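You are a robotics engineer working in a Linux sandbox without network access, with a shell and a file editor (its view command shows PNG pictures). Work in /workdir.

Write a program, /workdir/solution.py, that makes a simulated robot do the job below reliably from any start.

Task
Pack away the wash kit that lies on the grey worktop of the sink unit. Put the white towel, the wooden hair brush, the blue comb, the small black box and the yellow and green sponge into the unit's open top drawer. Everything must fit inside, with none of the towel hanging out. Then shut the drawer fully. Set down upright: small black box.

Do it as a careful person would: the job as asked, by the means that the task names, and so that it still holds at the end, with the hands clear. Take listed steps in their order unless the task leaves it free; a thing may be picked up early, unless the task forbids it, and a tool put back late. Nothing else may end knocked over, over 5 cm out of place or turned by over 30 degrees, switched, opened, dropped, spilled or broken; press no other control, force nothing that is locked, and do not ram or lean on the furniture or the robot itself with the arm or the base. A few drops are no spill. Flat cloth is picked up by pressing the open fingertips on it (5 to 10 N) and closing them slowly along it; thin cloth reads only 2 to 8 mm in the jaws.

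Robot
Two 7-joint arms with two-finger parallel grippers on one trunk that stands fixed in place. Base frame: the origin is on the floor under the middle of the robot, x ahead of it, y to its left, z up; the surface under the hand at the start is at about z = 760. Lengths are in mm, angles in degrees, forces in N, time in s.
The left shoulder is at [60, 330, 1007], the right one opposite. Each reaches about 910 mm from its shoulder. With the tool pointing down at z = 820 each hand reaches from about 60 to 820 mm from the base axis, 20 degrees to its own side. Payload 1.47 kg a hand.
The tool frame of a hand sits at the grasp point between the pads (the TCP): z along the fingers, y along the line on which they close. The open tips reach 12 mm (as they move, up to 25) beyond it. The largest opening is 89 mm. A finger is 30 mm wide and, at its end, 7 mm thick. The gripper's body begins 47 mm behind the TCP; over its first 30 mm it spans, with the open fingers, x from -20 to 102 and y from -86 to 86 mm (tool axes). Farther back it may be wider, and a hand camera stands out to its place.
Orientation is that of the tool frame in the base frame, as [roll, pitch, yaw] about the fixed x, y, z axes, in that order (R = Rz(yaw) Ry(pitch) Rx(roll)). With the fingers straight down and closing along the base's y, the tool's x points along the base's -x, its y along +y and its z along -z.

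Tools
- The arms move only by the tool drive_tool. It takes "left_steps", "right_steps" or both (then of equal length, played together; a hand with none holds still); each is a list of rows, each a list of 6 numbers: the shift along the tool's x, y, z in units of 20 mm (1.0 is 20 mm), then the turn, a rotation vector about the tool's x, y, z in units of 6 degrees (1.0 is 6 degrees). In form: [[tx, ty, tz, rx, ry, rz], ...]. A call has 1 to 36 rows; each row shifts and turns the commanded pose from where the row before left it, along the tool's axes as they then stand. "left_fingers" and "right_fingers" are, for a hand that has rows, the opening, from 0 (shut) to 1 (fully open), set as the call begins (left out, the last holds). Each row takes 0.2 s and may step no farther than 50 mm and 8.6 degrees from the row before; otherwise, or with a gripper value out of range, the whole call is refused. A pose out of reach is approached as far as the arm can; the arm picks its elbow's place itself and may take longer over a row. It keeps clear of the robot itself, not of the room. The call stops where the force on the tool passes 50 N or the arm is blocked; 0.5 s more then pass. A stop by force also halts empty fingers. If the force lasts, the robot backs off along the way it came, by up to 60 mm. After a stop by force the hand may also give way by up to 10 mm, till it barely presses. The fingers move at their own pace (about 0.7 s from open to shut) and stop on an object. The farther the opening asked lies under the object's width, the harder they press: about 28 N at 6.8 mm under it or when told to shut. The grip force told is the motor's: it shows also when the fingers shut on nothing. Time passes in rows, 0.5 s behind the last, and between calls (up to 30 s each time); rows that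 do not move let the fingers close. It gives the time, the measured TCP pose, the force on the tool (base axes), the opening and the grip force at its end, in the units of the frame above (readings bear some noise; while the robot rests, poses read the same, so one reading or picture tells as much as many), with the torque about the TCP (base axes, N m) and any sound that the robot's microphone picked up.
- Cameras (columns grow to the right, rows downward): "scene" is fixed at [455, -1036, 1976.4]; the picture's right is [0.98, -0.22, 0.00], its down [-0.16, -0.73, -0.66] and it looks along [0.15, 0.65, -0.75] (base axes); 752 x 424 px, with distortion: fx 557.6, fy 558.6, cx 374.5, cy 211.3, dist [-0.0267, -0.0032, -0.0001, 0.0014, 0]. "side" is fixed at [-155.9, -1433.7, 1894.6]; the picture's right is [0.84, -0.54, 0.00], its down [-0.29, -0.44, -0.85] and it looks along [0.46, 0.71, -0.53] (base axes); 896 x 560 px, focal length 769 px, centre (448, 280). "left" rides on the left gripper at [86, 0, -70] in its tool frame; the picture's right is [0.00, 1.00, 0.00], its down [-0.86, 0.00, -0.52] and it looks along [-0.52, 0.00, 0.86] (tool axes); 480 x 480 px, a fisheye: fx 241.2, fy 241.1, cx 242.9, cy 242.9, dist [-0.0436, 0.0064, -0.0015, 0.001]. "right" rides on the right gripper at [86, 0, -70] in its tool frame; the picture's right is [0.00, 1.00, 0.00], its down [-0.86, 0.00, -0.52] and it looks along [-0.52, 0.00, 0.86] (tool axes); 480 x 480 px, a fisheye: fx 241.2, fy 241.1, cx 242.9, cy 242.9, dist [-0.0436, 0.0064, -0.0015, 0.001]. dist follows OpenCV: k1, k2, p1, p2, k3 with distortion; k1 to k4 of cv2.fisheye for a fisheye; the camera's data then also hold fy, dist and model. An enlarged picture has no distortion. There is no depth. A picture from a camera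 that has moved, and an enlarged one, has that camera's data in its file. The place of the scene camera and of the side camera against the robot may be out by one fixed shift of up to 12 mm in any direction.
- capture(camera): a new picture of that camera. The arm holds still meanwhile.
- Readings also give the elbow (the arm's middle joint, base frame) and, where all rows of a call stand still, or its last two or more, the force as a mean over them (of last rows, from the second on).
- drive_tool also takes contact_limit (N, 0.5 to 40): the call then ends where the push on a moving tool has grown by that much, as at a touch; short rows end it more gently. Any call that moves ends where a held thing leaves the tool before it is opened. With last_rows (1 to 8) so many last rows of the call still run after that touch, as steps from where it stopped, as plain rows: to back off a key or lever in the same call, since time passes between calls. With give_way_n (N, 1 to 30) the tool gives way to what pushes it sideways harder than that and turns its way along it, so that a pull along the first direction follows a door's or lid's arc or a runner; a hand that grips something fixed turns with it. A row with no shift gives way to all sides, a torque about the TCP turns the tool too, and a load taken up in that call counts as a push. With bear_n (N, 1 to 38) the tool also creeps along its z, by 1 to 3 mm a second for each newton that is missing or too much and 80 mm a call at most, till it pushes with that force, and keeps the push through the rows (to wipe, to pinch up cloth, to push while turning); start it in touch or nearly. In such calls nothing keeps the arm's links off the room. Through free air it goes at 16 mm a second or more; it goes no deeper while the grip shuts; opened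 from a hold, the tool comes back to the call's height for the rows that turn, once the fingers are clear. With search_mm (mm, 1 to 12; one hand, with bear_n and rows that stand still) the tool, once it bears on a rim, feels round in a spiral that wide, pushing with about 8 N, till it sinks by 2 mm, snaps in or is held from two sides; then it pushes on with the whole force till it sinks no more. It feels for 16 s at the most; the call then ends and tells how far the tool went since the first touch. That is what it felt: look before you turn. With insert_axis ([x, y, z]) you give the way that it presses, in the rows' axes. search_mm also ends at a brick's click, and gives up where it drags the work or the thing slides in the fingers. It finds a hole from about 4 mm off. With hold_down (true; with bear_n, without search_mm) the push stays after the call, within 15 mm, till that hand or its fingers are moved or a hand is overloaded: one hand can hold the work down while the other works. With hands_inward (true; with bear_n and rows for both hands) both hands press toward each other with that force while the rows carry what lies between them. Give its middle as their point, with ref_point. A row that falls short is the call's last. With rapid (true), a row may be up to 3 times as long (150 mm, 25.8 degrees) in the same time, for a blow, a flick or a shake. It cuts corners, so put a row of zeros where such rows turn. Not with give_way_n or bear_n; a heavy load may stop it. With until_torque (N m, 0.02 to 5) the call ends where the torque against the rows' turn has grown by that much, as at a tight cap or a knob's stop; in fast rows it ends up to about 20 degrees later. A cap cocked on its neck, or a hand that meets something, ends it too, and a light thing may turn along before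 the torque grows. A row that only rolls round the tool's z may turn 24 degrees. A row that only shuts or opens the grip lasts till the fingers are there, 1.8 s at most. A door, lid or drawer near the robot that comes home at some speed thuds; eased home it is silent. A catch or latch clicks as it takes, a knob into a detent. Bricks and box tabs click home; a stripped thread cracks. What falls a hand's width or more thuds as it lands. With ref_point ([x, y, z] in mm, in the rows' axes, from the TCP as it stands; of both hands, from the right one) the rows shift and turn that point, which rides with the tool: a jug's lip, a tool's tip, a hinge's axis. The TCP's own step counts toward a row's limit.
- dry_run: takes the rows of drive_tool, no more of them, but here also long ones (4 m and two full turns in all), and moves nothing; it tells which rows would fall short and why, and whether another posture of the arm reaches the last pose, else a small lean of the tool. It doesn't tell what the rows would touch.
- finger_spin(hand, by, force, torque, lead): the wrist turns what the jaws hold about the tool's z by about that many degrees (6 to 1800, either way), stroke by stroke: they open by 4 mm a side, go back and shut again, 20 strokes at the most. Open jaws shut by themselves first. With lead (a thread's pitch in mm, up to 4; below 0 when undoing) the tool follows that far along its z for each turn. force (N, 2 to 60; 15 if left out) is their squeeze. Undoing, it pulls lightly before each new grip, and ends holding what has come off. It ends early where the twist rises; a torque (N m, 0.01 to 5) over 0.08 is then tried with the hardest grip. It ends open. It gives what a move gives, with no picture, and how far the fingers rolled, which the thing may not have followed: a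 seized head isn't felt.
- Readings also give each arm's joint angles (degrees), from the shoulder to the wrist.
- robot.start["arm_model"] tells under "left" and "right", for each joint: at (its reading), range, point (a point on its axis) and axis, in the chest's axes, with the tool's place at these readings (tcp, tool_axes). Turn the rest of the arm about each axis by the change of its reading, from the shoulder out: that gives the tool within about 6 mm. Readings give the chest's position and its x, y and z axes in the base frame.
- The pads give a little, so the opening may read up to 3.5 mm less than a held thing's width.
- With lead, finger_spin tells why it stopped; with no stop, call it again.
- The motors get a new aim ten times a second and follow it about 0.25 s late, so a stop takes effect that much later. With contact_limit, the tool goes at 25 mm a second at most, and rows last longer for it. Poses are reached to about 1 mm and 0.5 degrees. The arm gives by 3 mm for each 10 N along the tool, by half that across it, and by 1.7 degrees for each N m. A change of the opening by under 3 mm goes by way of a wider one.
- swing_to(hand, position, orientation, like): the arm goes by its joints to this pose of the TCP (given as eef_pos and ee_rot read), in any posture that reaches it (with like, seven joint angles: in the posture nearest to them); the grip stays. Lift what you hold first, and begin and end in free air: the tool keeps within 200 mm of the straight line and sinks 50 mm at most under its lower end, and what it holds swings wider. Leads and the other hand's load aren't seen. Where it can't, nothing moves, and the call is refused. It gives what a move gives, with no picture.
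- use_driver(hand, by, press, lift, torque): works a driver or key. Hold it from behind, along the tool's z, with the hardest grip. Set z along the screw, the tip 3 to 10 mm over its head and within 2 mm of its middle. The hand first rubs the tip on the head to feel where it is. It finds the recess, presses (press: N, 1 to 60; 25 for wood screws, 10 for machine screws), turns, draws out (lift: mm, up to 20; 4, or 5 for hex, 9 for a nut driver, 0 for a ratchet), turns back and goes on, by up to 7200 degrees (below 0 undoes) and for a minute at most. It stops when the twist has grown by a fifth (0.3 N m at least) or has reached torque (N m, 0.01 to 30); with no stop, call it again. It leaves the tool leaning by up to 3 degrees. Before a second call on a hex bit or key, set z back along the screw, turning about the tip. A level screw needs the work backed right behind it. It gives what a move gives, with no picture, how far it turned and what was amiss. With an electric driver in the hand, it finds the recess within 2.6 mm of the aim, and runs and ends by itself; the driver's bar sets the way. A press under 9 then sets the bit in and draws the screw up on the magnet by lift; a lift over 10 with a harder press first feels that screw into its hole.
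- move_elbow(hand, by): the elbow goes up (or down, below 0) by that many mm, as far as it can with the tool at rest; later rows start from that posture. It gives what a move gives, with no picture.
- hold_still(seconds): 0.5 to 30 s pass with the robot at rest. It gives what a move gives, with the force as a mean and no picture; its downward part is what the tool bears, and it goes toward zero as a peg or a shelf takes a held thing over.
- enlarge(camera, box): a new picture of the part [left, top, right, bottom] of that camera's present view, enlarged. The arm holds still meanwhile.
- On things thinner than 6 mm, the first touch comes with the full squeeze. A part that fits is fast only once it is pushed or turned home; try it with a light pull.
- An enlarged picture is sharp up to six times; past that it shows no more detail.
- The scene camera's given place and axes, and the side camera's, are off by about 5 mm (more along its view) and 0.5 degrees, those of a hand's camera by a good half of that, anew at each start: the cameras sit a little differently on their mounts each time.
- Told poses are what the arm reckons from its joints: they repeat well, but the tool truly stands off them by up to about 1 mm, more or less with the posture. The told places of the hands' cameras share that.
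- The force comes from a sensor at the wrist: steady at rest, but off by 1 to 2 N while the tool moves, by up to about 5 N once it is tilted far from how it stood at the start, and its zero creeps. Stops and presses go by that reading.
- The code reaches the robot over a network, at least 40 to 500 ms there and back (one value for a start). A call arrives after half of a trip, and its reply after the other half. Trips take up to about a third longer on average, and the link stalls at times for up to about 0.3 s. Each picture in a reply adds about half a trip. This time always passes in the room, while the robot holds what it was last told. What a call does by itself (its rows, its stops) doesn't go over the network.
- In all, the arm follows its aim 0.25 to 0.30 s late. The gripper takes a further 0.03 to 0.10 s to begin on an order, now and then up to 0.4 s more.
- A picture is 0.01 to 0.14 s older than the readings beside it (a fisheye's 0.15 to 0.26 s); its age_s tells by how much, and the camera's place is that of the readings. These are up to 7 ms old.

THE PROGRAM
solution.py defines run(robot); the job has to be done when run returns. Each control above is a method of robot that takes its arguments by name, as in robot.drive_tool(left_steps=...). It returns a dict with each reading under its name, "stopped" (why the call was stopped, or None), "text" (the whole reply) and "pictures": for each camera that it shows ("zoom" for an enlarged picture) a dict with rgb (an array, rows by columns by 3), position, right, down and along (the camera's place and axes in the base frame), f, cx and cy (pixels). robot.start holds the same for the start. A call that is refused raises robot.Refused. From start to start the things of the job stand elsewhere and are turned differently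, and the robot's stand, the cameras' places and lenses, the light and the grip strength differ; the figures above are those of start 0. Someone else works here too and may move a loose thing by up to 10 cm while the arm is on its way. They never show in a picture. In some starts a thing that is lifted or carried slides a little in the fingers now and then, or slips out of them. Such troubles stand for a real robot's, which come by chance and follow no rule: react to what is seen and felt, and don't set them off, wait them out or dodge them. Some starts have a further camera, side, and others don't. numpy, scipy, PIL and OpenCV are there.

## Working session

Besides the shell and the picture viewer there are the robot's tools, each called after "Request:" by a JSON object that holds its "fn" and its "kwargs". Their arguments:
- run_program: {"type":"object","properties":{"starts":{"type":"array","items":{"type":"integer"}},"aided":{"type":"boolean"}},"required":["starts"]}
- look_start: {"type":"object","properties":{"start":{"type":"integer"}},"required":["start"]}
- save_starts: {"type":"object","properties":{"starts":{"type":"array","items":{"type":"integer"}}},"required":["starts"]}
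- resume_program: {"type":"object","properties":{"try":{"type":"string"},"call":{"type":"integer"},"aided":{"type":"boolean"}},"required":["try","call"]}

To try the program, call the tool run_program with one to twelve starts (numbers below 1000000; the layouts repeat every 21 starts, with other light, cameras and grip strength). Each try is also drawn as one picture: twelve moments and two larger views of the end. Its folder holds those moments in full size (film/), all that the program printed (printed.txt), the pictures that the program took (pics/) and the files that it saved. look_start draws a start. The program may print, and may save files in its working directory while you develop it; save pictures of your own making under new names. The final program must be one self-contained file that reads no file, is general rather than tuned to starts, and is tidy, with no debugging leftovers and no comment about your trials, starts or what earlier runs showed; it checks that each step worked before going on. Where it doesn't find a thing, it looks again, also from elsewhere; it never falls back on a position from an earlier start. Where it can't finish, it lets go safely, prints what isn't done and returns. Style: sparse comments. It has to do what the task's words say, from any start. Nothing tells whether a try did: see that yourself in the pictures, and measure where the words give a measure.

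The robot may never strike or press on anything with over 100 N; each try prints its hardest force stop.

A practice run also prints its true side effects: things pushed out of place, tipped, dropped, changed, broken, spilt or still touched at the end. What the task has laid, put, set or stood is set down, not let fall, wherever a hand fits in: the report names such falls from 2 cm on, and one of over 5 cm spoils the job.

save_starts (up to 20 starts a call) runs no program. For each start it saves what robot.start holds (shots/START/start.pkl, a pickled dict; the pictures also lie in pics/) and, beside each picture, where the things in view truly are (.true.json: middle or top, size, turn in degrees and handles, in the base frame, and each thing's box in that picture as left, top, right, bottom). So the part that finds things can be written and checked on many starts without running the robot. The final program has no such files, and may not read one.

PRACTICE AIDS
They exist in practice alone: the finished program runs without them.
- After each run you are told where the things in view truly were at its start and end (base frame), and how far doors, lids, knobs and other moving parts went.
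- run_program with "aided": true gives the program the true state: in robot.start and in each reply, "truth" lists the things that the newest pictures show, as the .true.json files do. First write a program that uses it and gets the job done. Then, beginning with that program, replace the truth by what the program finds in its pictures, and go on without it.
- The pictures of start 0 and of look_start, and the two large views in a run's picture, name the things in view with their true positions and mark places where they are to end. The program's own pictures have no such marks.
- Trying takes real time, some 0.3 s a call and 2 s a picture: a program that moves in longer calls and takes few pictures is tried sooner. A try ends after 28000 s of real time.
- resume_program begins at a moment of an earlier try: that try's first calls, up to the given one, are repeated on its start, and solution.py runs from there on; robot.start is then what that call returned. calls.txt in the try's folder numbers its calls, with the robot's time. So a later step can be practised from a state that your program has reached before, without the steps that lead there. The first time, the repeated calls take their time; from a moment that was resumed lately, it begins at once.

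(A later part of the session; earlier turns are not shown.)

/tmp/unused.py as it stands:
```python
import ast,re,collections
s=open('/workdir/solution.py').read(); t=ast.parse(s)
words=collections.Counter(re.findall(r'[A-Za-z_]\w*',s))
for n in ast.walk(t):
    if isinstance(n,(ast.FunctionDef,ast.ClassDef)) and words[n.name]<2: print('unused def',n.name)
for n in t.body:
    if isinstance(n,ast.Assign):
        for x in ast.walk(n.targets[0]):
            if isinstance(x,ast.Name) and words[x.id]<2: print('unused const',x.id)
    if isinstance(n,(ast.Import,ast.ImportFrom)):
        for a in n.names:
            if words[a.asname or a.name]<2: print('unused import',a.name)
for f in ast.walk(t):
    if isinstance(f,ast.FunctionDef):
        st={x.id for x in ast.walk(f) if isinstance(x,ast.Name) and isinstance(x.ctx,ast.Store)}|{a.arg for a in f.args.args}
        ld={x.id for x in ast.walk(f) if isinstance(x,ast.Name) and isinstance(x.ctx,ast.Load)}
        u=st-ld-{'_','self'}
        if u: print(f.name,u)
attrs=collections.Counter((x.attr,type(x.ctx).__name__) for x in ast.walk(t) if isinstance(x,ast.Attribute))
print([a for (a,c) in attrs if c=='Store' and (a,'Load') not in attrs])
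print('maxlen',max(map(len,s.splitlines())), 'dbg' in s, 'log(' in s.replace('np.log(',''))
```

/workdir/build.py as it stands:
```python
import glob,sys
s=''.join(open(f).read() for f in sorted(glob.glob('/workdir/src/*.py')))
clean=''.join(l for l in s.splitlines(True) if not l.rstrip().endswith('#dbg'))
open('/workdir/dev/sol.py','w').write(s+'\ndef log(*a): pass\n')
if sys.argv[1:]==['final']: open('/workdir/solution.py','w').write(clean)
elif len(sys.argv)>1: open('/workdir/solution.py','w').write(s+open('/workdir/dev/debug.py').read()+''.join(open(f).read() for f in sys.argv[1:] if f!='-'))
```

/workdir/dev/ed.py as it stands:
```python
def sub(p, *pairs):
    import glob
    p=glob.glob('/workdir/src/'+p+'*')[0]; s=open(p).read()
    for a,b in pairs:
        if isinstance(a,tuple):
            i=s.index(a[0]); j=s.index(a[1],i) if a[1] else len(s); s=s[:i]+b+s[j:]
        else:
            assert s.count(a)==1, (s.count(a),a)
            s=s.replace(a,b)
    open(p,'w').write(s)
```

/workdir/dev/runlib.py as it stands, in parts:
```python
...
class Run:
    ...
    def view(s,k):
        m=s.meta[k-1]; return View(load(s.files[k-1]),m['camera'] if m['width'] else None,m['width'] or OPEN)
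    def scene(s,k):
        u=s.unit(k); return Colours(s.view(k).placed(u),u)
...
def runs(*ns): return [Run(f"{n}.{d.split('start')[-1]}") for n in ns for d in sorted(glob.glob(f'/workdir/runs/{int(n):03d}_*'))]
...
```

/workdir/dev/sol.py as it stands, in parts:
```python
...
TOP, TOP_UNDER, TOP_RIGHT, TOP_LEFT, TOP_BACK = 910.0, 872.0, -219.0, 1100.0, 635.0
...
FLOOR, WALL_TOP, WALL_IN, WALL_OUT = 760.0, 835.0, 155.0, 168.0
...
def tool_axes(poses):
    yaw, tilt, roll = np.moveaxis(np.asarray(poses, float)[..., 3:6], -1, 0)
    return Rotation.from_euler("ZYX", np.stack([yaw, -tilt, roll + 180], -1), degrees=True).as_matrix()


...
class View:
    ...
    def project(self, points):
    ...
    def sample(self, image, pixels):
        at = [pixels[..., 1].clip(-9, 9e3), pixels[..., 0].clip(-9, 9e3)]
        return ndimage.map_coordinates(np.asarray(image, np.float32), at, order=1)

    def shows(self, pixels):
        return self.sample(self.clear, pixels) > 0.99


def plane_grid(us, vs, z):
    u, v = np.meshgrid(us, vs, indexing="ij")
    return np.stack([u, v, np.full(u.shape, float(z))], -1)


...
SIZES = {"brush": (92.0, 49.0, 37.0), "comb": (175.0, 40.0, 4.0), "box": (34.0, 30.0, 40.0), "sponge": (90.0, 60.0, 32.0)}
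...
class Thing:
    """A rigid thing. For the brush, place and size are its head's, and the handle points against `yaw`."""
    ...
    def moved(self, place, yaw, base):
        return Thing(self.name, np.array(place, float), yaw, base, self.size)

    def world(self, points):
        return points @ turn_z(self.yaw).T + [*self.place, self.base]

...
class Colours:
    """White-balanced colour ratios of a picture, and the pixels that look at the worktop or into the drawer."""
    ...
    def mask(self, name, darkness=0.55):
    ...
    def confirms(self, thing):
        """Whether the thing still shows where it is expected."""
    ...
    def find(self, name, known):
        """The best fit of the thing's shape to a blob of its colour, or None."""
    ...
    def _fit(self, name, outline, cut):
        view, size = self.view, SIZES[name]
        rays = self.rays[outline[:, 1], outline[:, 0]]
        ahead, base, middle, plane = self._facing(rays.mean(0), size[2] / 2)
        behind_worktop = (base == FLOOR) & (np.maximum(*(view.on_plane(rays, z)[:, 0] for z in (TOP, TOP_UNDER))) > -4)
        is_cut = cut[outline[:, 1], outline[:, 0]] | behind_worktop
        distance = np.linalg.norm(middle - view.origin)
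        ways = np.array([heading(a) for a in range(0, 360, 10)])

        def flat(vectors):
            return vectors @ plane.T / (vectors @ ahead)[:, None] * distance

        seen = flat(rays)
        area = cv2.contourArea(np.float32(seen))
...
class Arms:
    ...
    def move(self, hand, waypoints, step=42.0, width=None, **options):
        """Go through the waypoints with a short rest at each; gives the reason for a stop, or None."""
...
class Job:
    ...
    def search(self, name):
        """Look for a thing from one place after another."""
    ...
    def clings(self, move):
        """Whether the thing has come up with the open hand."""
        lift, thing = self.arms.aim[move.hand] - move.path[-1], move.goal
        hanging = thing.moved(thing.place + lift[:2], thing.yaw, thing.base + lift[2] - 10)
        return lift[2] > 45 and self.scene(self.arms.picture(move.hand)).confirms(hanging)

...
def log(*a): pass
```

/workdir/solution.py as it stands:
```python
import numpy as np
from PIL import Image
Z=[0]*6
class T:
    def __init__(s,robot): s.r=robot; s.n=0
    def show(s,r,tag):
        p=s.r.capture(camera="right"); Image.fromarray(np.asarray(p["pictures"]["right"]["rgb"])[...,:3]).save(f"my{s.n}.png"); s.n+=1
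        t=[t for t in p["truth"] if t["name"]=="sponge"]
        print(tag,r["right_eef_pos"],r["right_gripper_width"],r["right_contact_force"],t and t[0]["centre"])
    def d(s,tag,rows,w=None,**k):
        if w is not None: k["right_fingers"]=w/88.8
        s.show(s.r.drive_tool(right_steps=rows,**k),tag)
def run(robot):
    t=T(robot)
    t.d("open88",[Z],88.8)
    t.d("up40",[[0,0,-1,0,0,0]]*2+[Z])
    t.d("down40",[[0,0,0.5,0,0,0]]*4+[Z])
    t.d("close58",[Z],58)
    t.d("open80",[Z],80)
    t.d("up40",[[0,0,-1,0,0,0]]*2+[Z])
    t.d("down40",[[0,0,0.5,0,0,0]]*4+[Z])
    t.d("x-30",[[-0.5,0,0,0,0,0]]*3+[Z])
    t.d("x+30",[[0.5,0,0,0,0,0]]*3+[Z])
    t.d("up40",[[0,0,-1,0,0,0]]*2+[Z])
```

```bash
cd /workdir/dev; cat > /tmp/t_cling.py <<'E'
from runlib import *
for R in runs(35,36,37):
    L=open(R.dir+'/log.txt').read().splitlines()
    for i,l in enumerate(L):
        if ' move sponge' in l:
            tup=[np.array([float(x) for x in t.split()]) for t in re.findall(r'\(([^)]*)\)',l)]
            goal=tup[1]
            j=next((j for j in range(i+1,len(L)) if 'seen#' in L[j]),None)
            if j is None or not any(' lower ' in x for x in L[i:j]): continue
            k=int(re.search(r'seen#(\d+)',L[j]).group(1))
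            d=[x for x in L[i:j] if ' drive ' in x][-1]
            aim=np.array([float(x) for x in re.findall(r'\(([^)]*)\)',d)[0].split()])
            lift=aim-goal
            base=FLOOR if goal[2]<900 else TOP
            centre=goal[:3]+tool_axes(goal)@np.array([0,0,10.])
            th=Thing('sponge',centre[:2],goal[3],base,SIZES['sponge'])
            hanging=th.moved(th.place+lift[:2],th.yaw,th.base+lift[2]-10)
            sc=R.scene(k)
            half=np.array(hanging.size[:2])/2-7
            px=sc.view.project(hanging.world(plane_grid(*[np.linspace(-h,h,9) for h in half],0.75*hanging.size[2])))
            shown=sc.view.shows(px)
            print(R.name,k,np.round(lift[:3]),base,sc.confirms(hanging),shown.sum(),round(float(sc.view.sample(sc.mask('sponge'),px)[shown].mean()),2))
E
PYTHONPATH=.:/tmp:$PYTHONPATH python3 /tmp/t_cling.py
```

```text
35.180 33 [  1.   0. 102.] 760.0 False 81 0.15
35.181 37 [ -1.   0. 105.] 760.0 False 72 0.33
35.182 26 [ -1.   1. 103.] 760.0 False 72 0.14
35.183 26 [  0.   0. 105.] 760.0 False 81 0.12
35.184 27 [  0.  -1. 102.] 760.0 False 81 0.12
35.185 32 [  0.   0. 102.] 760.0 False 81 0.19
35.186 29 [ -1.   0. 102.] 760.0 False 81 0.12
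35.187 39 [  0.   0. 104.] 760.0 False 72 0.33
35.188 26 [  0.   0. 103.] 760.0 False 72 0.14
35.189 41 [  0.  -1. 102.] 910.0 True 63 0.65
35.189 44 [  1.   0. 102.] 760.0 False 77 0.13
35.192 35 [ -1.   0. 105.] 760.0 False 81 0.12
35.201 32 [ -1.   0. 102.] 760.0 False 73 0.14
36.190 30 [  0.   0. 102.] 760.0 False 72 0.14
36.191 34 [  1.   0. 102.] 760.0 False 81 0.15
36.193 34 [ -1.   1. 104.] 760.0 False 72 0.16
36.194 27 [ -1.   0. 103.] 760.0 False 72 0.14
36.195 31 [  0.   0. 103.] 760.0 False 74 0.14
36.196 35 [  0.   0. 104.] 760.0 False 72 0.14
36.197 31 [  0.   0. 103.] 760.0 False 81 0.15
36.198 26 [ -1.   0. 103.] 760.0 False 72 0.14
36.199 26 [  0.   0. 102.] 760.0 False 73 0.16
36.200 29 [  0.   1. 101.] 760.0 False 72 0.14
36.202 36 [  0.   1. 105.] 760.0 False 65 0.37
36.208 34 [ -1.   1. 104.] 760.0 False 72 0.33
37.203 27 [  0.   0. 102.] 760.0 False 72 0.14
37.204 26 [  0.   0. 102.] 760.0 False 81 0.12
37.205 29 [  0.   1. 102.] 760.0 False 72 0.14
37.206 31 [ -1.   0. 103.] 760.0 False 81 0.12
37.207 26 [ -1.   2. 101.] 760.0 False 75 0.13
37.209 26 [  0.   0. 103.] 760.0 False 81 0.12
37.210 42 [  0.  -1. 102.] 910.0 True 63 0.67
37.210 45 [  0.   1. 102.] 760.0 False 81 0.16
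37.213 31 [  1.  -1. 101.] 760.0 False 81 0.12
37.218 31 [ -1.   0. 102.] 760.0 False 81 0.13
37.222 32 [ -1.  -1. 102.] 760.0 True 81 1.0
37.223 37 [ -1.   1. 102.] 760.0 False 72 0.37
37.239 31 [  0.   0. 104.] 760.0 False 72 0.14
```

```bash
cd /workdir/dev; cat t_plan.py; head -30 /tmp/p_new.txt
```

```text
from sol import *
import pickle,json,sys,time
from camlib import truth
from t_things import true_unit,true_thing,NAMES
J=json.load(open('jugs.json'))
class Fake:
    Refused=Exception
    def __init__(s,i): s.start=pickle.load(open(f'../shots/{i}/start.pkl','rb'))
    def dry_run(s,**k): return {'text':'ok'}
def setup(i):
    U=true_unit(i);T=truth(i); A=Arms(Fake(i)); A.set_unit(U); P=Planner(A); P.jug=np.array(J[str(i)][:2])
    for n in NAMES:
        p,y=true_thing(T,n,U); P.things[n]=Thing(n,p,y,TOP,SIZES[n])
    return A,P
def f(p): return '('+' '.join('%.0f'%x for x in p)+')'
def pack(A,P,out):
    ok=True
    for n in NAMES:
        fetched=False
        for k in range(4):
            t=time.time(); m=next(P.moves(P.things[n],k<2),None)
            if not m: out.append(f'   {n} NO MOVE {f(P.things[n].place)} {P.things[n].yaw:.0f} {time.time()-t:.1f}s'); ok=False; break
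            r=P.route(m.hand,m.hover,m.opening)
            out.append(f'   {n} {m.hand} {f(m.grasp[:5])} o{m.opening:.0f} s{A.stretch(m.hand,m.grasp)[0]:.0f} j{P.gap(m.hand,m.grasp,m.opening,P.jug_blocks())[0]:.0f} h{m.path[0][2]-m.grasp[2]:.0f} n{len(m.path)} d{m.depth:.0f} -> {f(m.path[-1][:5])} s{A.stretch(m.hand,m.path[-1])[0]:.0f} {"" if m.goal.in_drawer else "FETCH"} route {len(r) if r else "NONE"} {time.time()-t:.1f}s')
            P.things[n]=m.goal; A.aim[m.hand]=m.path[-2]+[0,0,60,0,0,0]; fetched=True
            if m.goal.in_drawer: break
    return ok
if __name__=='__main__':
  for i in map(int,sys.argv[1:]):
    A,P=setup(i); out=[]
    print(i,[ (h,len(P.route(h,P.park(h),OPEN) or [])) for h in P.hands],[f(next(P.viewpoints(P.hands[0],t,d,o),[])) for t,d,o in (((-130,0,780),390,0),((220,200,910),380,20),((280,-60,910),380,-20))])
    A.aim[P.hands[0]]=next(P.viewpoints(P.hands[0],(-130,0,780),390))
    pack(A,P,out); print('\n'.join(out))
0 [('right', 1), ('left', 1)] ['(-167 5 1066 -7 31 0)', '(185 186 1186 22 31 0)', '(205 -20 1175 -28 41 0)']
   brush right (191 48 944 21 15) o75 s594 j43 h12 n5 d0 -> (-190 -89 794 90 15) s310  route 1
   comb right (213 140 938 0 20) o66 s595 j43 h12 n4 d-0 -> (31 40 938 0 20) s414 FETCH route 1
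   comb right (-24 40 920 0 0) o66 s446 j43 h26 n5 d14 -> (-112 0 784 -90 0) s332  route 1
   box right (289 315 942 52 55) o60 s629 j43 h12 n4 d0 -> (66 15 942 30 55) s368 FETCH route 2
   box right (75 20 949 30 0) o60 s549 j43 h12 n5 d0 -> (-190 110 799 90 0) s258  route 1
   sponge right (310 220 939 -27 55) o86 s635 j43 h12 n4 d0 -> (94 24 939 -30 55) s384 FETCH route 2
   sponge right (100 20 936 -30 0) o86 s568 j43 h12 n5 d0 -> (-112 94 786 -90 0) s331  route 1
1 [('left', 1), ('right', 1)] ['(-135 37 1066 -83 31 0)', '(185 214 1186 -21 31 0)', '(255 21 1175 -73 41 0)']
   brush left (410 106 945 19 40) o75 s628 j43 h42 n4 d0 -> (200 66 945 -90 40) s470 FETCH route 1
   brush left (200 60 942 -90 5) o75 s583 j43 h42 n5 d0 -> (-190 -85 792 -90 5) s559  route 1
   comb left (166 237 934 24 0) o66 s454 j43 h42 n4 d-0 -> (28 -0 934 -0 0) s566 FETCH route 2
   comb left (-24 0 920 0 0) o66 s546 j43 h26 n5 d14 -> (-112 0 784 -90 0) s502  route 1
   box left (371 217 942 -45 5) o60 s601 j13 h42 n5 d0 -> (-190 71 792 -90 5) s403  route 2
   sponge left (74 80 936 8 0) o86 s517 j43 h12 n5 d0 -> (-112 94 786 -90 0) s410  route 1
2 [('left', 1), ('right', 1)] ['(-135 37 1066 -83 31 0)', '(185 214 1186 -21 31 0)', '(255 21 1175 -73 41 0)']
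   brush left (261 40 945 9 20) o75 s608 j43 h12 n4 d0 -> (120 4 945 -120 20) s560 FETCH route 1
   brush left (118 2 942 -120 5) o75 s593 j43 h12 n5 d0 -> (-190 -13 792 -90 5) s488  route 1
   comb left (82 106 934 -128 0) o66 s499 j43 h12 n4 d-0 -> (28 40 934 0 0) s531 FETCH route 1
   comb left (-24 40 920 0 0) o66 s509 j43 h26 n5 d14 -> (-112 0 784 -90 0) s502  route 1
   box left (217 311 941 -63 0) o60 s453 j43 h12 n5 d0 -> (-190 100 791 -90 0) s396  route 2
   sponge left (316 177 936 -80 0) o86 s599 j43 h12 n5 d0 -> (-112 94 786 -90 0) s410  route 2
3 [('left', 1), ('right', 1)] ['(-144 35 1066 -68 31 0)', '(182 202 1186 -3 31 0)', '(256 -31 1186 -50 31 0)']
   brush left (249 51 942 -13 5) o75 s589 j43 h12 n5 d0 -> (-190 -85 792 -90 5) s420  route 1
   comb left (262 185 934 3 0) o66 s557 j43 h12 n4 d-0 -> (28 40 934 0 0) s458 FETCH route 2
   comb left (-24 40 920 0 0) o66 s423 j43 h26 n5 d14 -> (-112 0 784 -90 0) s383  route 1
   box left (56 271 949 -32 0) o60 s360 j43 h12 n5 d0 -> (-200 100 799 -90 0) s261  route 1
   sponge left (182 291 937 -33 -5) o86 s476 j43 h12 n5 d0 -> (-112 93 787 -90 -5) s320  route 1
4 [('left', 1), ('right', 1)] ['(-135 37 1066 -83 31 0)', '(185 214 1186 -21 31 0)', '(255 21 1175 -73 41 0)']
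   brush left (364 68 945 -97 35) o89 s623 j31 h12 n4 d0 -> (185 44 945 -120 35) s549 FETCH route 1
```

```bash
cd /workdir/dev; python3 - <<'E'
from ed import sub
sub('70',('if thing.name == "sponge" and self.clings(move):','if thing.name == "sponge" and move.goal.in_drawer and self.clings(move):'))
E
cd /workdir; python3 build.py; cd dev; sed -i 's/{"" if m.goal.in_drawer else "FETCH"} route/{"" if m.goal.in_drawer else "FETCH"} rel{m.release:.0f} route/' t_plan.py; (python3 t_plan.py 0 1 2 3 4 5 6 7 8 9 10 > /tmp/pa.txt & python3 t_plan.py 11 12 13 14 15 16 17 18 19 20 > /tmp/pb.txt; wait); cat /tmp/pa.txt /tmp/pb.txt > /tmp/p_new2.txt; grep -c "NO MOVE" /tmp/p_new2.txt; grep -v FETCH /tmp/p_new2.txt | grep -o "^   [a-z]* \|rel[0-9]*" | paste - - | sort | uniq -c; diff <(sed 's/ [0-9.]*s$//; s/rel[0-9]* //' /tmp/p_new2.txt) <(sed 's/ [0-9.]*s$//' /tmp/p_new.txt) | head
```

```text
0
      7    box 	rel56
     14    box 	rel60
     21    brush 	rel75
      3    comb 	rel60
     18    comb 	rel66
     12    sponge 	rel80
      9    sponge 	rel86
```

```bash
cd /workdir/dev; sed 's/ | behind_worktop$//' sol.py > /tmp/sol_old.py; diff sol.py /tmp/sol_old.py; cat > /tmp/t_reg.py <<'E'
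from runlib import *
import sol_old as O
for R in runs(int(sys.argv[1])):
    for k in range(5,len(R)+1):
        try: sc=R.scene(k)
        except Exception as e: continue
        if sc.view.origin[0]>150: continue
        for n in ('brush','comb','sponge'):
            a=sc.find(n,{})
            sc._fit=O.Colours._fit.__get__(sc); b=sc.find(n,{}); del sc._fit
            f=lambda t: t and (np.round(t.place).tolist(), round(t.yaw), t.base, round(float(t.error),1), t.stands)
            if (a is None)!=(b is None) or a and (np.linalg.norm(a.place-b.place)>1.5 or abs(a.error-b.error)>0.3): print(R.name,k,n,'new',f(a),'old',f(b),flush=True)
E
(PYTHONPATH=.:/tmp:$PYTHONPATH timeout 560 python3 /tmp/t_reg.py 36 > /tmp/r36.txt 2>&1 & PYTHONPATH=.:/tmp:$PYTHONPATH timeout 560 python3 /tmp/t_reg.py 35 > /tmp/r35.txt 2>&1; wait); cat /tmp/r35.txt /tmp/r36.txt | head -60
```

```text
571c571
<         is_cut = cut[outline[:, 1], outline[:, 0]] | behind_worktop
---
>         is_cut = cut[outline[:, 1], outline[:, 0]]
35.189 42 comb new ([-115.0, -55.0], 94, 760.0, 5.4, True) old ([-116.0, -55.0], 94, 760.0, 4.9, True)
35.192 19 comb new ([-111.0, -51.0], 91, 760.0, 5.0, True) old ([-113.0, -52.0], -89, 760.0, 4.2, True)
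```

```bash
cd /workdir; python3 build.py final; python3 /tmp/unused.py; wc -l solution.py; python3 -c "import solution"; grep -n "open(\|pickle\|dbg\|truth" solution.py; md5sum solution.py
```

```text
unused def run
[]
maxlen 152 False False
1879 solution.py
e3ba372b4d7209104b953d043271edfc  solution.py
```

Request:
{"fn": "run_program", "kwargs": {"starts": [252,253,254,255,256,257,258,259,260,261,262,264]}}

```text
start 252: the program ran to its end; ended at 394 s after 216 calls; force stops 0; side effects: none; picture: runs/040_start252/film.png
truly, at the start (base frame, mm): white neck towel middle [874.0, -497.0, 913.0], its own corners [[707.0, -394.0, 920.0], [699.0, -569.0, 913.0], [1031.0, -585.0, 920.0], [1039.0, -411.0, 913.0]], 100% lying open; top wash unit drawer inside top [541.0, -380.0, 760.0], turned -90.0 degrees; wooden hair brush middle [802.0, -318.0, 928.0], turned -159.0 degrees; comb middle [786.0, -240.0, 912.0], turned 180.0 degrees; sponge middle [892.0, -163.0, 926.0]; small black box middle [871.0, -57.0, 930.0], turned -128.0 degrees; top wash unit drawer middle [476.0, -380.0, 780.0], slid to 350.0 (shut 0.0, open 475.0)
truly, at the end (base frame, mm): white neck towel middle [915.0, -406.0, 774.0], its own corners [[836.0, -311.0, 762.0], [850.0, -427.0, 762.0], [931.0, -485.0, 763.0], [910.0, -318.0, 762.0]], 39% lying open; wooden hair brush middle [735.0, -432.0, 778.0], turned -88.0 degrees; comb middle [815.0, -434.0, 766.0], turned 89.0 degrees; sponge middle [812.0, -287.0, 778.0]; small black box middle [736.0, -279.0, 779.0], turned -90.0 degrees; top wash unit drawer middle [826.0, -380.0, 780.0], slid to 0.0 (shut 0.0, open 475.0); second wash unit drawer middle [826.0, -380.0, 636.0], slid to 0.0 (shut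 0.0, open 475.0)
truly, parts that move: top wash unit drawer slides from 0 (shut) to 475 (open) mm: 350 at the start, -0 to 350 on the way, 0 at the end; second wash unit drawer slides from 0 (shut) to 475 (open) mm: 0 at the start, 0 to 0 on the way, 0 at the end; third wash unit drawer slides from 0 (shut) to 475 (open) mm: 0 at the start, 0 to 0 on the way, 0 at the end; tap lever turns from 0 (shut) to 40 (open) degrees: -0 at the start, -0 to -0 on the way, -0 at the end; tap spout turns from 0 (shut) to 60 (open) degrees: 0 at the start, 0 to 0 on the way, 0 at the end
The wash kit is packed and the drawer is shut.

start 253: the program ran to its end; ended at 393 s after 214 calls; force stops 0; side effects: none; picture: runs/040_start253/film.png
truly, at the start (base frame, mm): white neck towel middle [898.0, 196.0, 913.0], its own corners [[708.0, 151.0, 920.0], [826.0, 22.0, 913.0], [1072.0, 246.0, 920.0], [954.0, 374.0, 913.0]], 100% lying open; top wash unit drawer inside top [581.0, 43.0, 760.0], turned -45.0 degrees; wooden hair brush middle [807.0, 407.0, 928.0], turned 64.0 degrees; comb middle [555.0, 353.0, 912.0], turned -111.0 degrees; sponge middle [601.0, 177.0, 926.0]; small black box middle [715.0, 483.0, 930.0], turned 0.0 degrees; top wash unit drawer middle [535.0, -2.0, 780.0], slid to 350.0 (shut 0.0, open 475.0)
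truly, at the end (base frame, mm): white neck towel middle [881.0, 339.0, 780.0], its own corners [[770.0, 354.0, 766.0], [867.0, 281.0, 770.0], [922.0, 370.0, 762.0], [860.0, 305.0, 762.0]], 31% lying open; wooden hair brush middle [755.0, 143.0, 778.0], turned -43.0 degrees; comb middle [811.0, 204.0, 761.0], turned 135.0 degrees; sponge middle [706.0, 306.0, 776.0]; small black box middle [671.0, 231.0, 779.0], turned -45.0 degrees; top wash unit drawer middle [782.0, 245.0, 780.0], slid to 0.0 (shut 0.0, open 475.0); second wash unit drawer middle [782.0, 245.0, 636.0], slid to 0.0 (shut 0.0, open 475.0)
truly, parts that move: top wash unit drawer slides from 0 (shut) to 475 (open) mm: 350 at the start, -0 to 350 on the way, 0 at the end; tap lever turns from 0 (shut) to 40 (open) degrees: -0 at the start, -0 to -0 on the way, -0 at the end; tap spout turns from 0 (shut) to 60 (open) degrees: 0 at the start, 0 to 0 on the way, 0 at the end; second wash unit drawer slides from 0 (shut) to 475 (open) mm: 0 at the start, 0 to 0 on the way, 0 at the end; third wash unit drawer slides from 0 (shut) to 475 (open) mm: 0 at the start, 0 to 0 on the way, 0 at the end; right wash unit sink cupboard door turns from 0 (shut) to 94 (open) degrees: 0 at the start, 0 to 0 on the way, 0 at the end
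The wash kit is packed and the drawer is shut.

start 254: the program ran to its end; ended at 392 s after 202 calls; force stops 0; side effects: none; picture: runs/040_start254/film.png
truly, at the start (base frame, mm): white neck towel middle [898.0, 196.0, 913.0], its own corners [[708.0, 151.0, 920.0], [826.0, 22.0, 913.0], [1072.0, 246.0, 920.0], [954.0, 374.0, 913.0]], 100% lying open; top wash unit drawer inside top [581.0, 43.0, 760.0], turned -45.0 degrees; wooden hair brush middle [784.0, 312.0, 928.0], turned -126.0 degrees; comb middle [588.0, 200.0, 912.0], turned 97.0 degrees; sponge middle [703.0, 416.0, 926.0]; small black box middle [539.0, 441.0, 930.0], turned 162.0 degrees; top wash unit drawer middle [535.0, -2.0, 780.0], slid to 350.0 (shut 0.0, open 475.0)
truly, at the end (base frame, mm): white neck towel middle [896.0, 317.0, 778.0], its own corners [[776.0, 358.0, 766.0], [873.0, 282.0, 767.0], [949.0, 333.0, 762.0], [858.0, 298.0, 762.0]], 33% lying open; wooden hair brush middle [750.0, 145.0, 778.0], turned 133.0 degrees; comb middle [811.0, 199.0, 761.0], turned 135.0 degrees; sponge middle [706.0, 303.0, 776.0]; small black box middle [647.0, 251.0, 779.0], turned 135.0 degrees; top wash unit drawer middle [782.0, 245.0, 780.0], slid to 0.0 (shut 0.0, open 475.0); second wash unit drawer middle [782.0, 245.0, 636.0], slid to 0.0 (shut 0.0, open 475.0)
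truly, parts that move: top wash unit drawer slides from 0 (shut) to 475 (open) mm: 350 at the start, -0 to 350 on the way, 0 at the end; second wash unit drawer slides from 0 (shut) to 475 (open) mm: 0 at the start, 0 to 0 on the way, 0 at the end; third wash unit drawer slides from 0 (shut) to 475 (open) mm: 0 at the start, 0 to 0 on the way, 0 at the end; tap lever turns from 0 (shut) to 40 (open) degrees: -0 at the start, -0 to -0 on the way, -0 at the end; tap spout turns from 0 (shut) to 60 (open) degrees: 0 at the start, 0 to 0 on the way, 0 at the end; right wash unit sink cupboard door turns from 0 (shut) to 94 (open) degrees: 0 at the start, 0 to 0 on the way, 0 at the end
The wash kit is packed and the drawer is shut.

start 255: the program ran to its end; ended at 415 s after 197 calls; force stops 0; side effects: none; picture: runs/040_start255/film.png
truly, at the start (base frame, mm): white neck towel middle [596.0, 924.0, 913.0], its own corners [[494.0, 757.0, 920.0], [669.0, 749.0, 913.0], [684.0, 1082.0, 920.0], [510.0, 1089.0, 913.0]], 100% lying open; top wash unit drawer inside top [480.0, 591.0, 760.0], turned 0.0 degrees; wooden hair brush middle [420.0, 842.0, 928.0], turned 77.0 degrees; comb middle [295.0, 888.0, 912.0], turned 93.0 degrees; sponge middle [189.0, 807.0, 926.0]; small black box middle [209.0, 682.0, 930.0], turned 58.0 degrees; top wash unit drawer middle [480.0, 527.0, 780.0], slid to 350.0 (shut 0.0, open 475.0)
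truly, at the end (base frame, mm): white neck towel middle [491.0, 1012.0, 779.0], its own corners [[494.0, 912.0, 764.0], [524.0, 972.0, 773.0], [485.0, 1073.0, 762.0], [458.0, 991.0, 764.0]], 32% lying open; wooden hair brush middle [535.0, 785.0, 778.0], turned 1.0 degrees; comb middle [533.0, 865.0, 761.0], turned 0.0 degrees; sponge middle [385.0, 866.0, 776.0]; small black box middle [379.0, 777.0, 779.0], turned -1.0 degrees; top wash unit drawer middle [480.0, 877.0, 780.0], slid to -0.0 (shut 0.0, open 475.0); second wash unit drawer middle [480.0, 877.0, 636.0], slid to 0.0 (shut 0.0, open 475.0)
truly, parts that move: top wash unit drawer slides from 0 (shut) to 475 (open) mm: 350 at the start, -0 to 350 on the way, -0 at the end; second wash unit drawer slides from 0 (shut) to 475 (open) mm: 0 at the start, 0 to 0 on the way, 0 at the end; third wash unit drawer slides from 0 (shut) to 475 (open) mm: 0 at the start, 0 to 0 on the way, 0 at the end
The wash kit is packed and the drawer is shut.

start 256: the program ran to its end; ended at 331 s after 188 calls; force stops 0; side effects: none; picture: runs/040_start256/film.png
truly, at the start (base frame, mm): white neck towel middle [898.0, 196.0, 913.0], its own corners [[708.0, 151.0, 920.0], [826.0, 22.0, 913.0], [1072.0, 246.0, 920.0], [954.0, 374.0, 913.0]], 100% lying open; top wash unit drawer inside top [581.0, 43.0, 760.0], turned -45.0 degrees; wooden hair brush middle [807.0, 402.0, 928.0], turned -72.0 degrees; comb middle [615.0, 144.0, 912.0], turned -35.0 degrees; sponge middle [569.0, 366.0, 926.0]; small black box middle [644.0, 496.0, 930.0], turned -162.0 degrees; top wash unit drawer middle [535.0, -2.0, 780.0], slid to 350.0 (shut 0.0, open 475.0)
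truly, at the end (base frame, mm): white neck towel middle [885.0, 334.0, 781.0], its own corners [[764.0, 323.0, 778.0], [892.0, 289.0, 772.0], [936.0, 361.0, 762.0], [877.0, 314.0, 762.0]], 28% lying open; wooden hair brush middle [754.0, 143.0, 778.0], turned -43.0 degrees; comb middle [811.0, 200.0, 761.0], turned -44.0 degrees; sponge middle [705.0, 306.0, 776.0]; small black box middle [650.0, 250.0, 779.0], turned -135.0 degrees; top wash unit drawer middle [782.0, 245.0, 780.0], slid to 0.0 (shut 0.0, open 475.0); second wash unit drawer middle [782.0, 245.0, 636.0], slid to 0.0 (shut 0.0, open 475.0)
truly, parts that move: top wash unit drawer slides from 0 (shut) to 475 (open) mm: 350 at the start, -0 to 350 on the way, 0 at the end; second wash unit drawer slides from 0 (shut) to 475 (open) mm: 0 at the start, 0 to 0 on the way, 0 at the end; third wash unit drawer slides from 0 (shut) to 475 (open) mm: 0 at the start, 0 to 0 on the way, 0 at the end; tap lever turns from 0 (shut) to 40 (open) degrees: -0 at the start, -0 to -0 on the way, -0 at the end; tap spout turns from 0 (shut) to 60 (open) degrees: 0 at the start, 0 to 0 on the way, 0 at the end; right wash unit sink cupboard door turns from 0 (shut) to 94 (open) degrees: 0 at the start, 0 to 0 on the way, 0 at the end
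The wash kit is packed and the drawer is shut.

start 257: the program ran to its end; ended at 346 s after 166 calls; force stops 0; side effects: none; picture: runs/040_start257/film.png
truly, at the start (base frame, mm): white neck towel middle [898.0, 196.0, 913.0], its own corners [[708.0, 151.0, 920.0], [826.0, 22.0, 913.0], [1072.0, 246.0, 920.0], [954.0, 374.0, 913.0]], 100% lying open; top wash unit drawer inside top [581.0, 43.0, 760.0], turned -45.0 degrees; wooden hair brush middle [727.0, 25.0, 928.0], turned 139.0 degrees; comb middle [732.0, 324.0, 912.0], turned 173.0 degrees; sponge middle [475.0, 380.0, 927.0]; small black box middle [638.0, 219.0, 930.0], turned -112.0 degrees; top wash unit drawer middle [535.0, -2.0, 780.0], slid to 350.0 (shut 0.0, open 475.0)
truly, at the end (base frame, mm): white neck towel middle [882.0, 329.0, 781.0], its own corners [[776.0, 271.0, 762.0], [884.0, 248.0, 762.0], [925.0, 360.0, 762.0], [878.0, 287.0, 762.0]], 28% lying open; wooden hair brush middle [745.0, 142.0, 778.0], turned 103.0 degrees; comb middle [828.0, 216.0, 764.0], turned 135.0 degrees; sponge middle [706.0, 306.0, 776.0]; small black box middle [649.0, 252.0, 779.0], turned -135.0 degrees; top wash unit drawer middle [782.0, 245.0, 780.0], slid to -0.0 (shut 0.0, open 475.0); second wash unit drawer middle [782.0, 245.0, 636.0], slid to 0.0 (shut 0.0, open 475.0)
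truly, parts that move: top wash unit drawer slides from 0 (shut) to 475 (open) mm: 350 at the start, -0 to 350 on the way, -0 at the end; second wash unit drawer slides from 0 (shut) to 475 (open) mm: 0 at the start, 0 to 0 on the way, 0 at the end; third wash unit drawer slides from 0 (shut) to 475 (open) mm: 0 at the start, 0 to 0 on the way, 0 at the end; right wash unit sink cupboard door turns from 0 (shut) to 94 (open) degrees: 0 at the start, 0 to 0 on the way, 0 at the end
The wash kit is packed and the drawer is shut.

start 258: the program ran to its end; ended at 436 s after 207 calls; force stops 0; side effects: none; picture: runs/040_start258/film.png
truly, at the start (base frame, mm): white neck towel middle [898.0, 196.0, 913.0], its own corners [[708.0, 151.0, 920.0], [826.0, 22.0, 913.0], [1072.0, 246.0, 920.0], [954.0, 374.0, 913.0]], 100% lying open; top wash unit drawer inside top [581.0, 43.0, 760.0], turned -45.0 degrees; wooden hair brush middle [708.0, 77.0, 928.0], turned -34.0 degrees; comb middle [594.0, 314.0, 912.0], turned -179.0 degrees; sponge middle [498.0, 406.0, 926.0]; small black box middle [808.0, 445.0, 930.0], turned 67.0 degrees; top wash unit drawer middle [535.0, -2.0, 780.0], slid to 350.0 (shut 0.0, open 475.0); measuring jug middle [717.0, 547.0, 982.0], turned -135.0 degrees
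truly, at the end (base frame, mm): white neck towel middle [886.0, 332.0, 775.0], its own corners [[753.0, 335.0, 770.0], [878.0, 246.0, 764.0], [948.0, 372.0, 764.0], [817.0, 313.0, 762.0]], 44% lying open; wooden hair brush middle [750.0, 139.0, 778.0], turned -14.0 degrees; comb middle [816.0, 209.0, 761.0], turned 135.0 degrees; sponge middle [706.0, 305.0, 776.0]; small black box middle [649.0, 253.0, 779.0], turned -45.0 degrees; top wash unit drawer middle [783.0, 245.0, 780.0], slid to 0.0 (shut 0.0, open 475.0); second wash unit drawer middle [783.0, 245.0, 636.0], slid to 0.0 (shut 0.0, open 475.0)
truly, parts that move: top wash unit drawer slides from 0 (shut) to 475 (open) mm: 350 at the start, -0 to 350 on the way, 0 at the end; second wash unit drawer slides from 0 (shut) to 475 (open) mm: 0 at the start, 0 to 0 on the way, 0 at the end; third wash unit drawer slides from 0 (shut) to 475 (open) mm: 0 at the start, 0 to 0 on the way, 0 at the end; right wash unit sink cupboard door turns from 0 (shut) to 94 (open) degrees: 0 at the start, 0 to 0 on the way, 0 at the end
The wash kit is packed and the drawer is shut.

start 259: the program ran to its end; ended at 329 s after 188 calls; force stops 0; side effects: none; picture: runs/040_start259/film.png
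truly, at the start (base frame, mm): white neck towel middle [898.0, 196.0, 913.0], its own corners [[708.0, 151.0, 920.0], [826.0, 22.0, 913.0], [1072.0, 246.0, 920.0], [954.0, 374.0, 913.0]], 100% lying open; top wash unit drawer inside top [581.0, 43.0, 760.0], turned -45.0 degrees; wooden hair brush middle [743.0, 312.0, 928.0], turned 29.0 degrees; comb middle [543.0, 231.0, 912.0], turned 19.0 degrees; sponge middle [444.0, 307.0, 926.0]; small black box middle [622.0, 419.0, 930.0], turned 123.0 degrees; top wash unit drawer middle [535.0, -2.0, 780.0], slid to 350.0 (shut 0.0, open 475.0)
truly, at the end (base frame, mm): white neck towel middle [889.0, 323.0, 779.0], its own corners [[762.0, 324.0, 775.0], [853.0, 216.0, 763.0], [941.0, 346.0, 762.0], [835.0, 309.0, 762.0]], 35% lying open; wooden hair brush middle [753.0, 136.0, 778.0], turned -13.0 degrees; comb middle [820.0, 207.0, 761.0], turned -45.0 degrees; sponge middle [708.0, 302.0, 776.0]; small black box middle [650.0, 252.0, 779.0], turned 135.0 degrees; top wash unit drawer middle [782.0, 245.0, 780.0], slid to -0.0 (shut 0.0, open 475.0); second wash unit drawer middle [782.0, 245.0, 636.0], slid to 0.0 (shut 0.0, open 475.0)
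truly, parts that move: top wash unit drawer slides from 0 (shut) to 475 (open) mm: 350 at the start, -0 to 350 on the way, -0 at the end; second wash unit drawer slides from 0 (shut) to 475 (open) mm: 0 at the start, 0 to 0 on the way, 0 at the end; third wash unit drawer slides from 0 (shut) to 475 (open) mm: 0 at the start, 0 to 0 on the way, 0 at the end; tap lever turns from 0 (shut) to 40 (open) degrees: -0 at the start, -0 to -0 on the way, -0 at the end; tap spout turns from 0 (shut) to 60 (open) degrees: 0 at the start, 0 to 0 on the way, 0 at the end; right wash unit sink cupboard door turns from 0 (shut) to 94 (open) degrees: 0 at the start, 0 to 0 on the way, 0 at the end
The wash kit is packed and the drawer is shut.

start 260: the program ran to its end; ended at 373 s after 204 calls; force stops 0; side effects: none; picture: runs/040_start260/film.png
truly, at the start (base frame, mm): white neck towel middle [898.0, 196.0, 913.0], its own corners [[708.0, 151.0, 920.0], [826.0, 22.0, 913.0], [1072.0, 246.0, 920.0], [954.0, 374.0, 913.0]], 100% lying open; top wash unit drawer inside top [581.0, 43.0, 760.0], turned -45.0 degrees; wooden hair brush middle [711.0, 291.0, 928.0], turned -165.0 degrees; comb middle [581.0, 381.0, 912.0], turned 179.0 degrees; sponge middle [598.0, 175.0, 926.0]; small black box middle [791.0, 428.0, 930.0], turned 13.0 degrees; top wash unit drawer middle [535.0, -2.0, 780.0], slid to 350.0 (shut 0.0, open 475.0)
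truly, at the end (base frame, mm): white neck towel middle [878.0, 336.0, 779.0], its own corners [[757.0, 313.0, 762.0], [876.0, 238.0, 762.0], [927.0, 368.0, 763.0], [840.0, 304.0, 762.0]], 31% lying open; wooden hair brush middle [755.0, 144.0, 778.0], turned 132.0 degrees; comb middle [812.0, 198.0, 761.0], turned 135.0 degrees; sponge middle [707.0, 304.0, 776.0]; small black box middle [648.0, 252.0, 779.0], turned -135.0 degrees; top wash unit drawer middle [782.0, 245.0, 780.0], slid to 0.0 (shut 0.0, open 475.0); second wash unit drawer middle [782.0, 245.0, 636.0], slid to 0.0 (shut 0.0, open 475.0)
truly, parts that move: top wash unit drawer slides from 0 (shut) to 475 (open) mm: 350 at the start, -0 to 350 on the way, 0 at the end; second wash unit drawer slides from 0 (shut) to 475 (open) mm: 0 at the start, 0 to 0 on the way, 0 at the end; third wash unit drawer slides from 0 (shut) to 475 (open) mm: 0 at the start, 0 to 0 on the way, 0 at the end; tap lever turns from 0 (shut) to 40 (open) degrees: -0 at the start, -0 to -0 on the way, -0 at the end; tap spout turns from 0 (shut) to 60 (open) degrees: 0 at the start, 0 to 0 on the way, 0 at the end; right wash unit sink cupboard door turns from 0 (shut) to 94 (open) degrees: 0 at the start, 0 to 0 on the way, 0 at the end
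The wash kit is packed and the drawer is shut.

start 261: the program ran to its end; ended at 316 s after 167 calls; force stops 0; side effects: none; picture: runs/040_start261/film.png
truly, at the start (base frame, mm): white neck towel middle [898.0, 196.0, 913.0], its own corners [[708.0, 151.0, 920.0], [826.0, 22.0, 913.0], [1072.0, 246.0, 920.0], [954.0, 374.0, 913.0]], 100% lying open; top wash unit drawer inside top [581.0, 43.0, 760.0], turned -45.0 degrees; wooden hair brush middle [671.0, 204.0, 928.0], turned -135.0 degrees; comb middle [577.0, 248.0, 912.0], turned 72.0 degrees; sponge middle [424.0, 318.0, 926.0]; small black box middle [498.0, 410.0, 930.0], turned 83.0 degrees; top wash unit drawer middle [535.0, -2.0, 780.0], slid to 350.0 (shut 0.0, open 475.0)
truly, at the end (base frame, mm): white neck towel middle [892.0, 332.0, 779.0], its own corners [[766.0, 340.0, 762.0], [850.0, 246.0, 762.0], [931.0, 360.0, 762.0], [864.0, 290.0, 762.0]], 30% lying open; wooden hair brush middle [756.0, 150.0, 778.0], turned 137.0 degrees; comb middle [811.0, 200.0, 761.0], turned -43.0 degrees; sponge middle [707.0, 305.0, 776.0]; small black box middle [647.0, 255.0, 779.0], turned 45.0 degrees; top wash unit drawer middle [782.0, 245.0, 780.0], slid to 0.0 (shut 0.0, open 475.0); second wash unit drawer middle [782.0, 245.0, 636.0], slid to 0.0 (shut 0.0, open 475.0)
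truly, parts that move: top wash unit drawer slides from 0 (shut) to 475 (open) mm: 350 at the start, -0 to 350 on the way, 0 at the end; second wash unit drawer slides from 0 (shut) to 475 (open) mm: 0 at the start, 0 to 0 on the way, 0 at the end; third wash unit drawer slides from 0 (shut) to 475 (open) mm: 0 at the start, 0 to 0 on the way, 0 at the end; right wash unit sink cupboard door turns from 0 (shut) to 94 (open) degrees: 0 at the start, 0 to 0 on the way, 0 at the end
The wash kit is packed and the drawer is shut.

start 262: the program ran to its end; ended at 333 s after 187 calls; force stops 0; side effects: none; picture: runs/040_start262/film.png
truly, at the start (base frame, mm): white neck towel middle [898.0, 196.0, 913.0], its own corners [[708.0, 151.0, 920.0], [826.0, 22.0, 913.0], [1072.0, 246.0, 920.0], [954.0, 374.0, 913.0]], 100% lying open; top wash unit drawer inside top [581.0, 43.0, 760.0], turned -45.0 degrees; wooden hair brush middle [634.0, 192.0, 928.0], turned 71.0 degrees; comb middle [520.0, 307.0, 912.0], turned 134.0 degrees; sponge middle [691.0, 394.0, 926.0]; small black box middle [576.0, 514.0, 930.0], turned 34.0 degrees; top wash unit drawer middle [535.0, -2.0, 780.0], slid to 350.0 (shut 0.0, open 475.0)
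truly, at the end (base frame, mm): white neck towel middle [897.0, 318.0, 780.0], its own corners [[768.0, 323.0, 762.0], [877.0, 254.0, 762.0], [959.0, 343.0, 763.0], [848.0, 314.0, 762.0]], 30% lying open; wooden hair brush middle [759.0, 141.0, 778.0], turned -47.0 degrees; comb middle [812.0, 197.0, 761.0], turned 134.0 degrees; sponge middle [708.0, 302.0, 776.0]; small black box middle [649.0, 250.0, 779.0], turned -45.0 degrees; top wash unit drawer middle [783.0, 245.0, 780.0], slid to 0.0 (shut 0.0, open 475.0); second wash unit drawer middle [783.0, 245.0, 636.0], slid to 0.0 (shut 0.0, open 475.0)
truly, parts that move: top wash unit drawer slides from 0 (shut) to 475 (open) mm: 350 at the start, -0 to 350 on the way, 0 at the end; second wash unit drawer slides from 0 (shut) to 475 (open) mm: 0 at the start, 0 to 0 on the way, 0 at the end; third wash unit drawer slides from 0 (shut) to 475 (open) mm: 0 at the start, 0 to 0 on the way, 0 at the end; tap lever turns from 0 (shut) to 40 (open) degrees: -0 at the start, -0 to -0 on the way, -0 at the end; tap spout turns from 0 (shut) to 60 (open) degrees: 0 at the start, 0 to 0 on the way, 0 at the end
The wash kit is packed and the drawer is shut.

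start 264: the program ran to its end; ended at 390 s after 200 calls; force stops 0; side effects: none; picture: runs/040_start264/film.png
truly, at the start (base frame, mm): white neck towel middle [874.0, -497.0, 913.0], its own corners [[707.0, -394.0, 920.0], [699.0, -569.0, 913.0], [1031.0, -585.0, 920.0], [1039.0, -411.0, 913.0]], 100% lying open; top wash unit drawer inside top [541.0, -380.0, 760.0], turned -90.0 degrees; wooden hair brush middle [644.0, -456.0, 928.0], turned 85.0 degrees; comb middle [719.0, -235.0, 912.0], turned -15.0 degrees; sponge middle [669.0, -125.0, 926.0]; small black box middle [883.0, -330.0, 930.0], turned 169.0 degrees; top wash unit drawer middle [476.0, -380.0, 780.0], slid to 350.0 (shut 0.0, open 475.0)
truly, at the end (base frame, mm): white neck towel middle [922.0, -405.0, 779.0], its own corners [[892.0, -322.0, 774.0], [840.0, -458.0, 762.0], [926.0, -481.0, 765.0], [942.0, -331.0, 762.0]], 36% lying open; wooden hair brush middle [737.0, -427.0, 778.0], turned 89.0 degrees; comb middle [795.0, -433.0, 761.0], turned 91.0 degrees; sponge middle [816.0, -287.0, 776.0]; small black box middle [737.0, -279.0, 779.0], turned -90.0 degrees; top wash unit drawer middle [826.0, -380.0, 780.0], slid to -0.0 (shut 0.0, open 475.0); second wash unit drawer middle [826.0, -380.0, 636.0], slid to 0.0 (shut 0.0, open 475.0)
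truly, parts that move: top wash unit drawer slides from 0 (shut) to 475 (open) mm: 350 at the start, -0 to 350 on the way, -0 at the end; second wash unit drawer slides from 0 (shut) to 475 (open) mm: 0 at the start, 0 to 0 on the way, 0 at the end; third wash unit drawer slides from 0 (shut) to 475 (open) mm: 0 at the start, 0 to 0 on the way, 0 at the end
The wash kit is packed and the drawer is shut.
```

View /workdir/runs/040_start258/film.png

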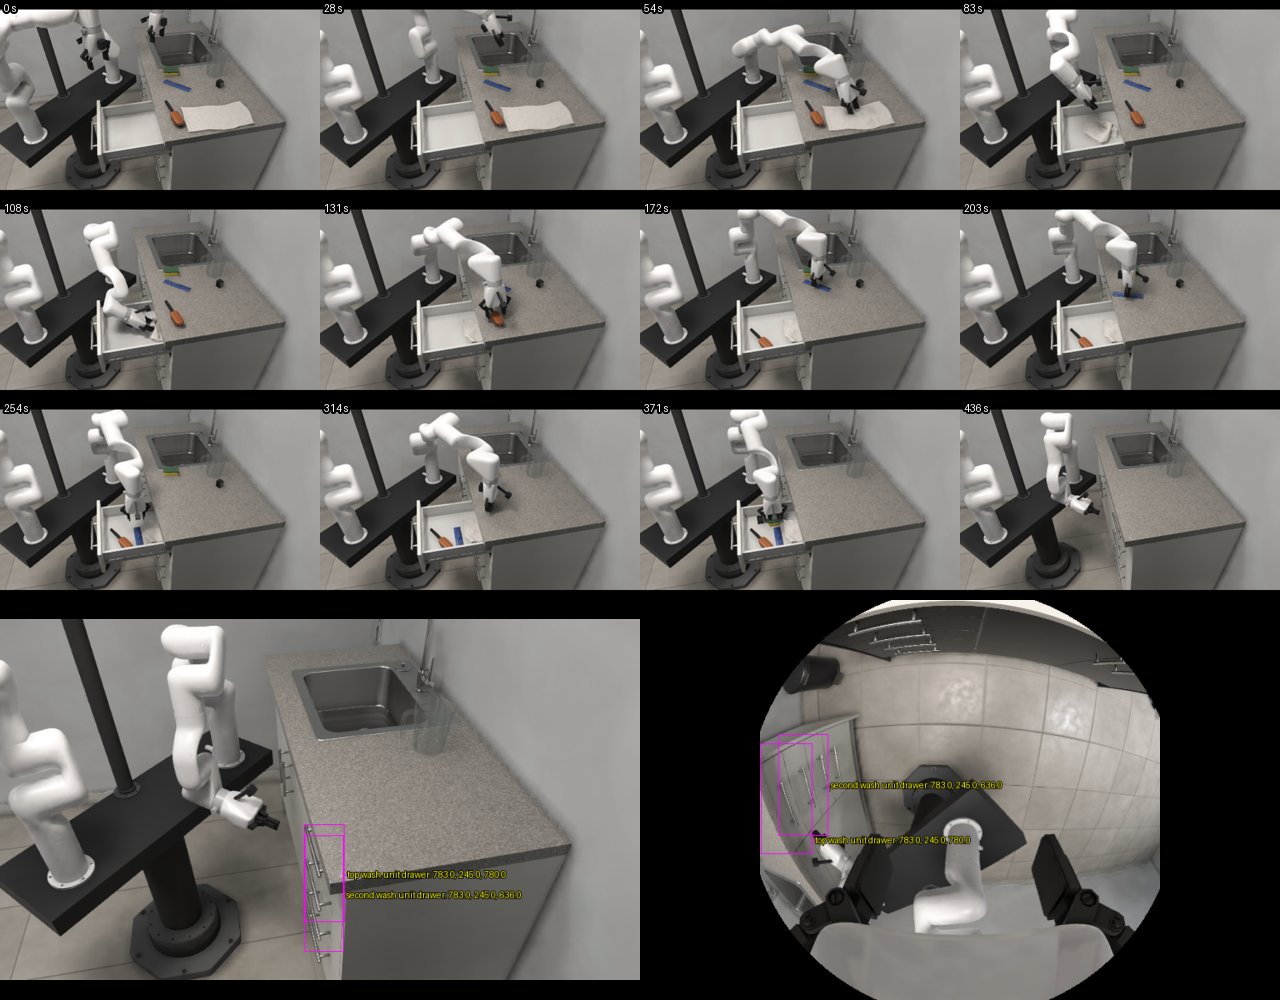

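```bash
cd /workdir/runs; ls 040_start258 040_start258/film; cat 040_*/printed.txt | sort | uniq -c; grep -il "thud\|left the tool\|leaves" 040_*/calls.txt; head -5 040_start258/calls.txt | cut -c1-200
```

```text
040_start258:
calls.txt
film
film.png
pics
printed.txt
solution.py

040_start258/film:
00_0s.png
01_28s.png
02_54s.png
03_83s.png
04_108s.png
05_131s.png
06_172s.png
07_203s.png
08_254s.png
09_314s.png
10_371s.png
11_436s.png
     12 The wash kit is packed and the drawer is shut.
1 6.2 s dry_run
2 13.4 s drive_tool
3 15.2 s move_elbow
4 15.7 s dry_run
5 22.9 s drive_tool
```

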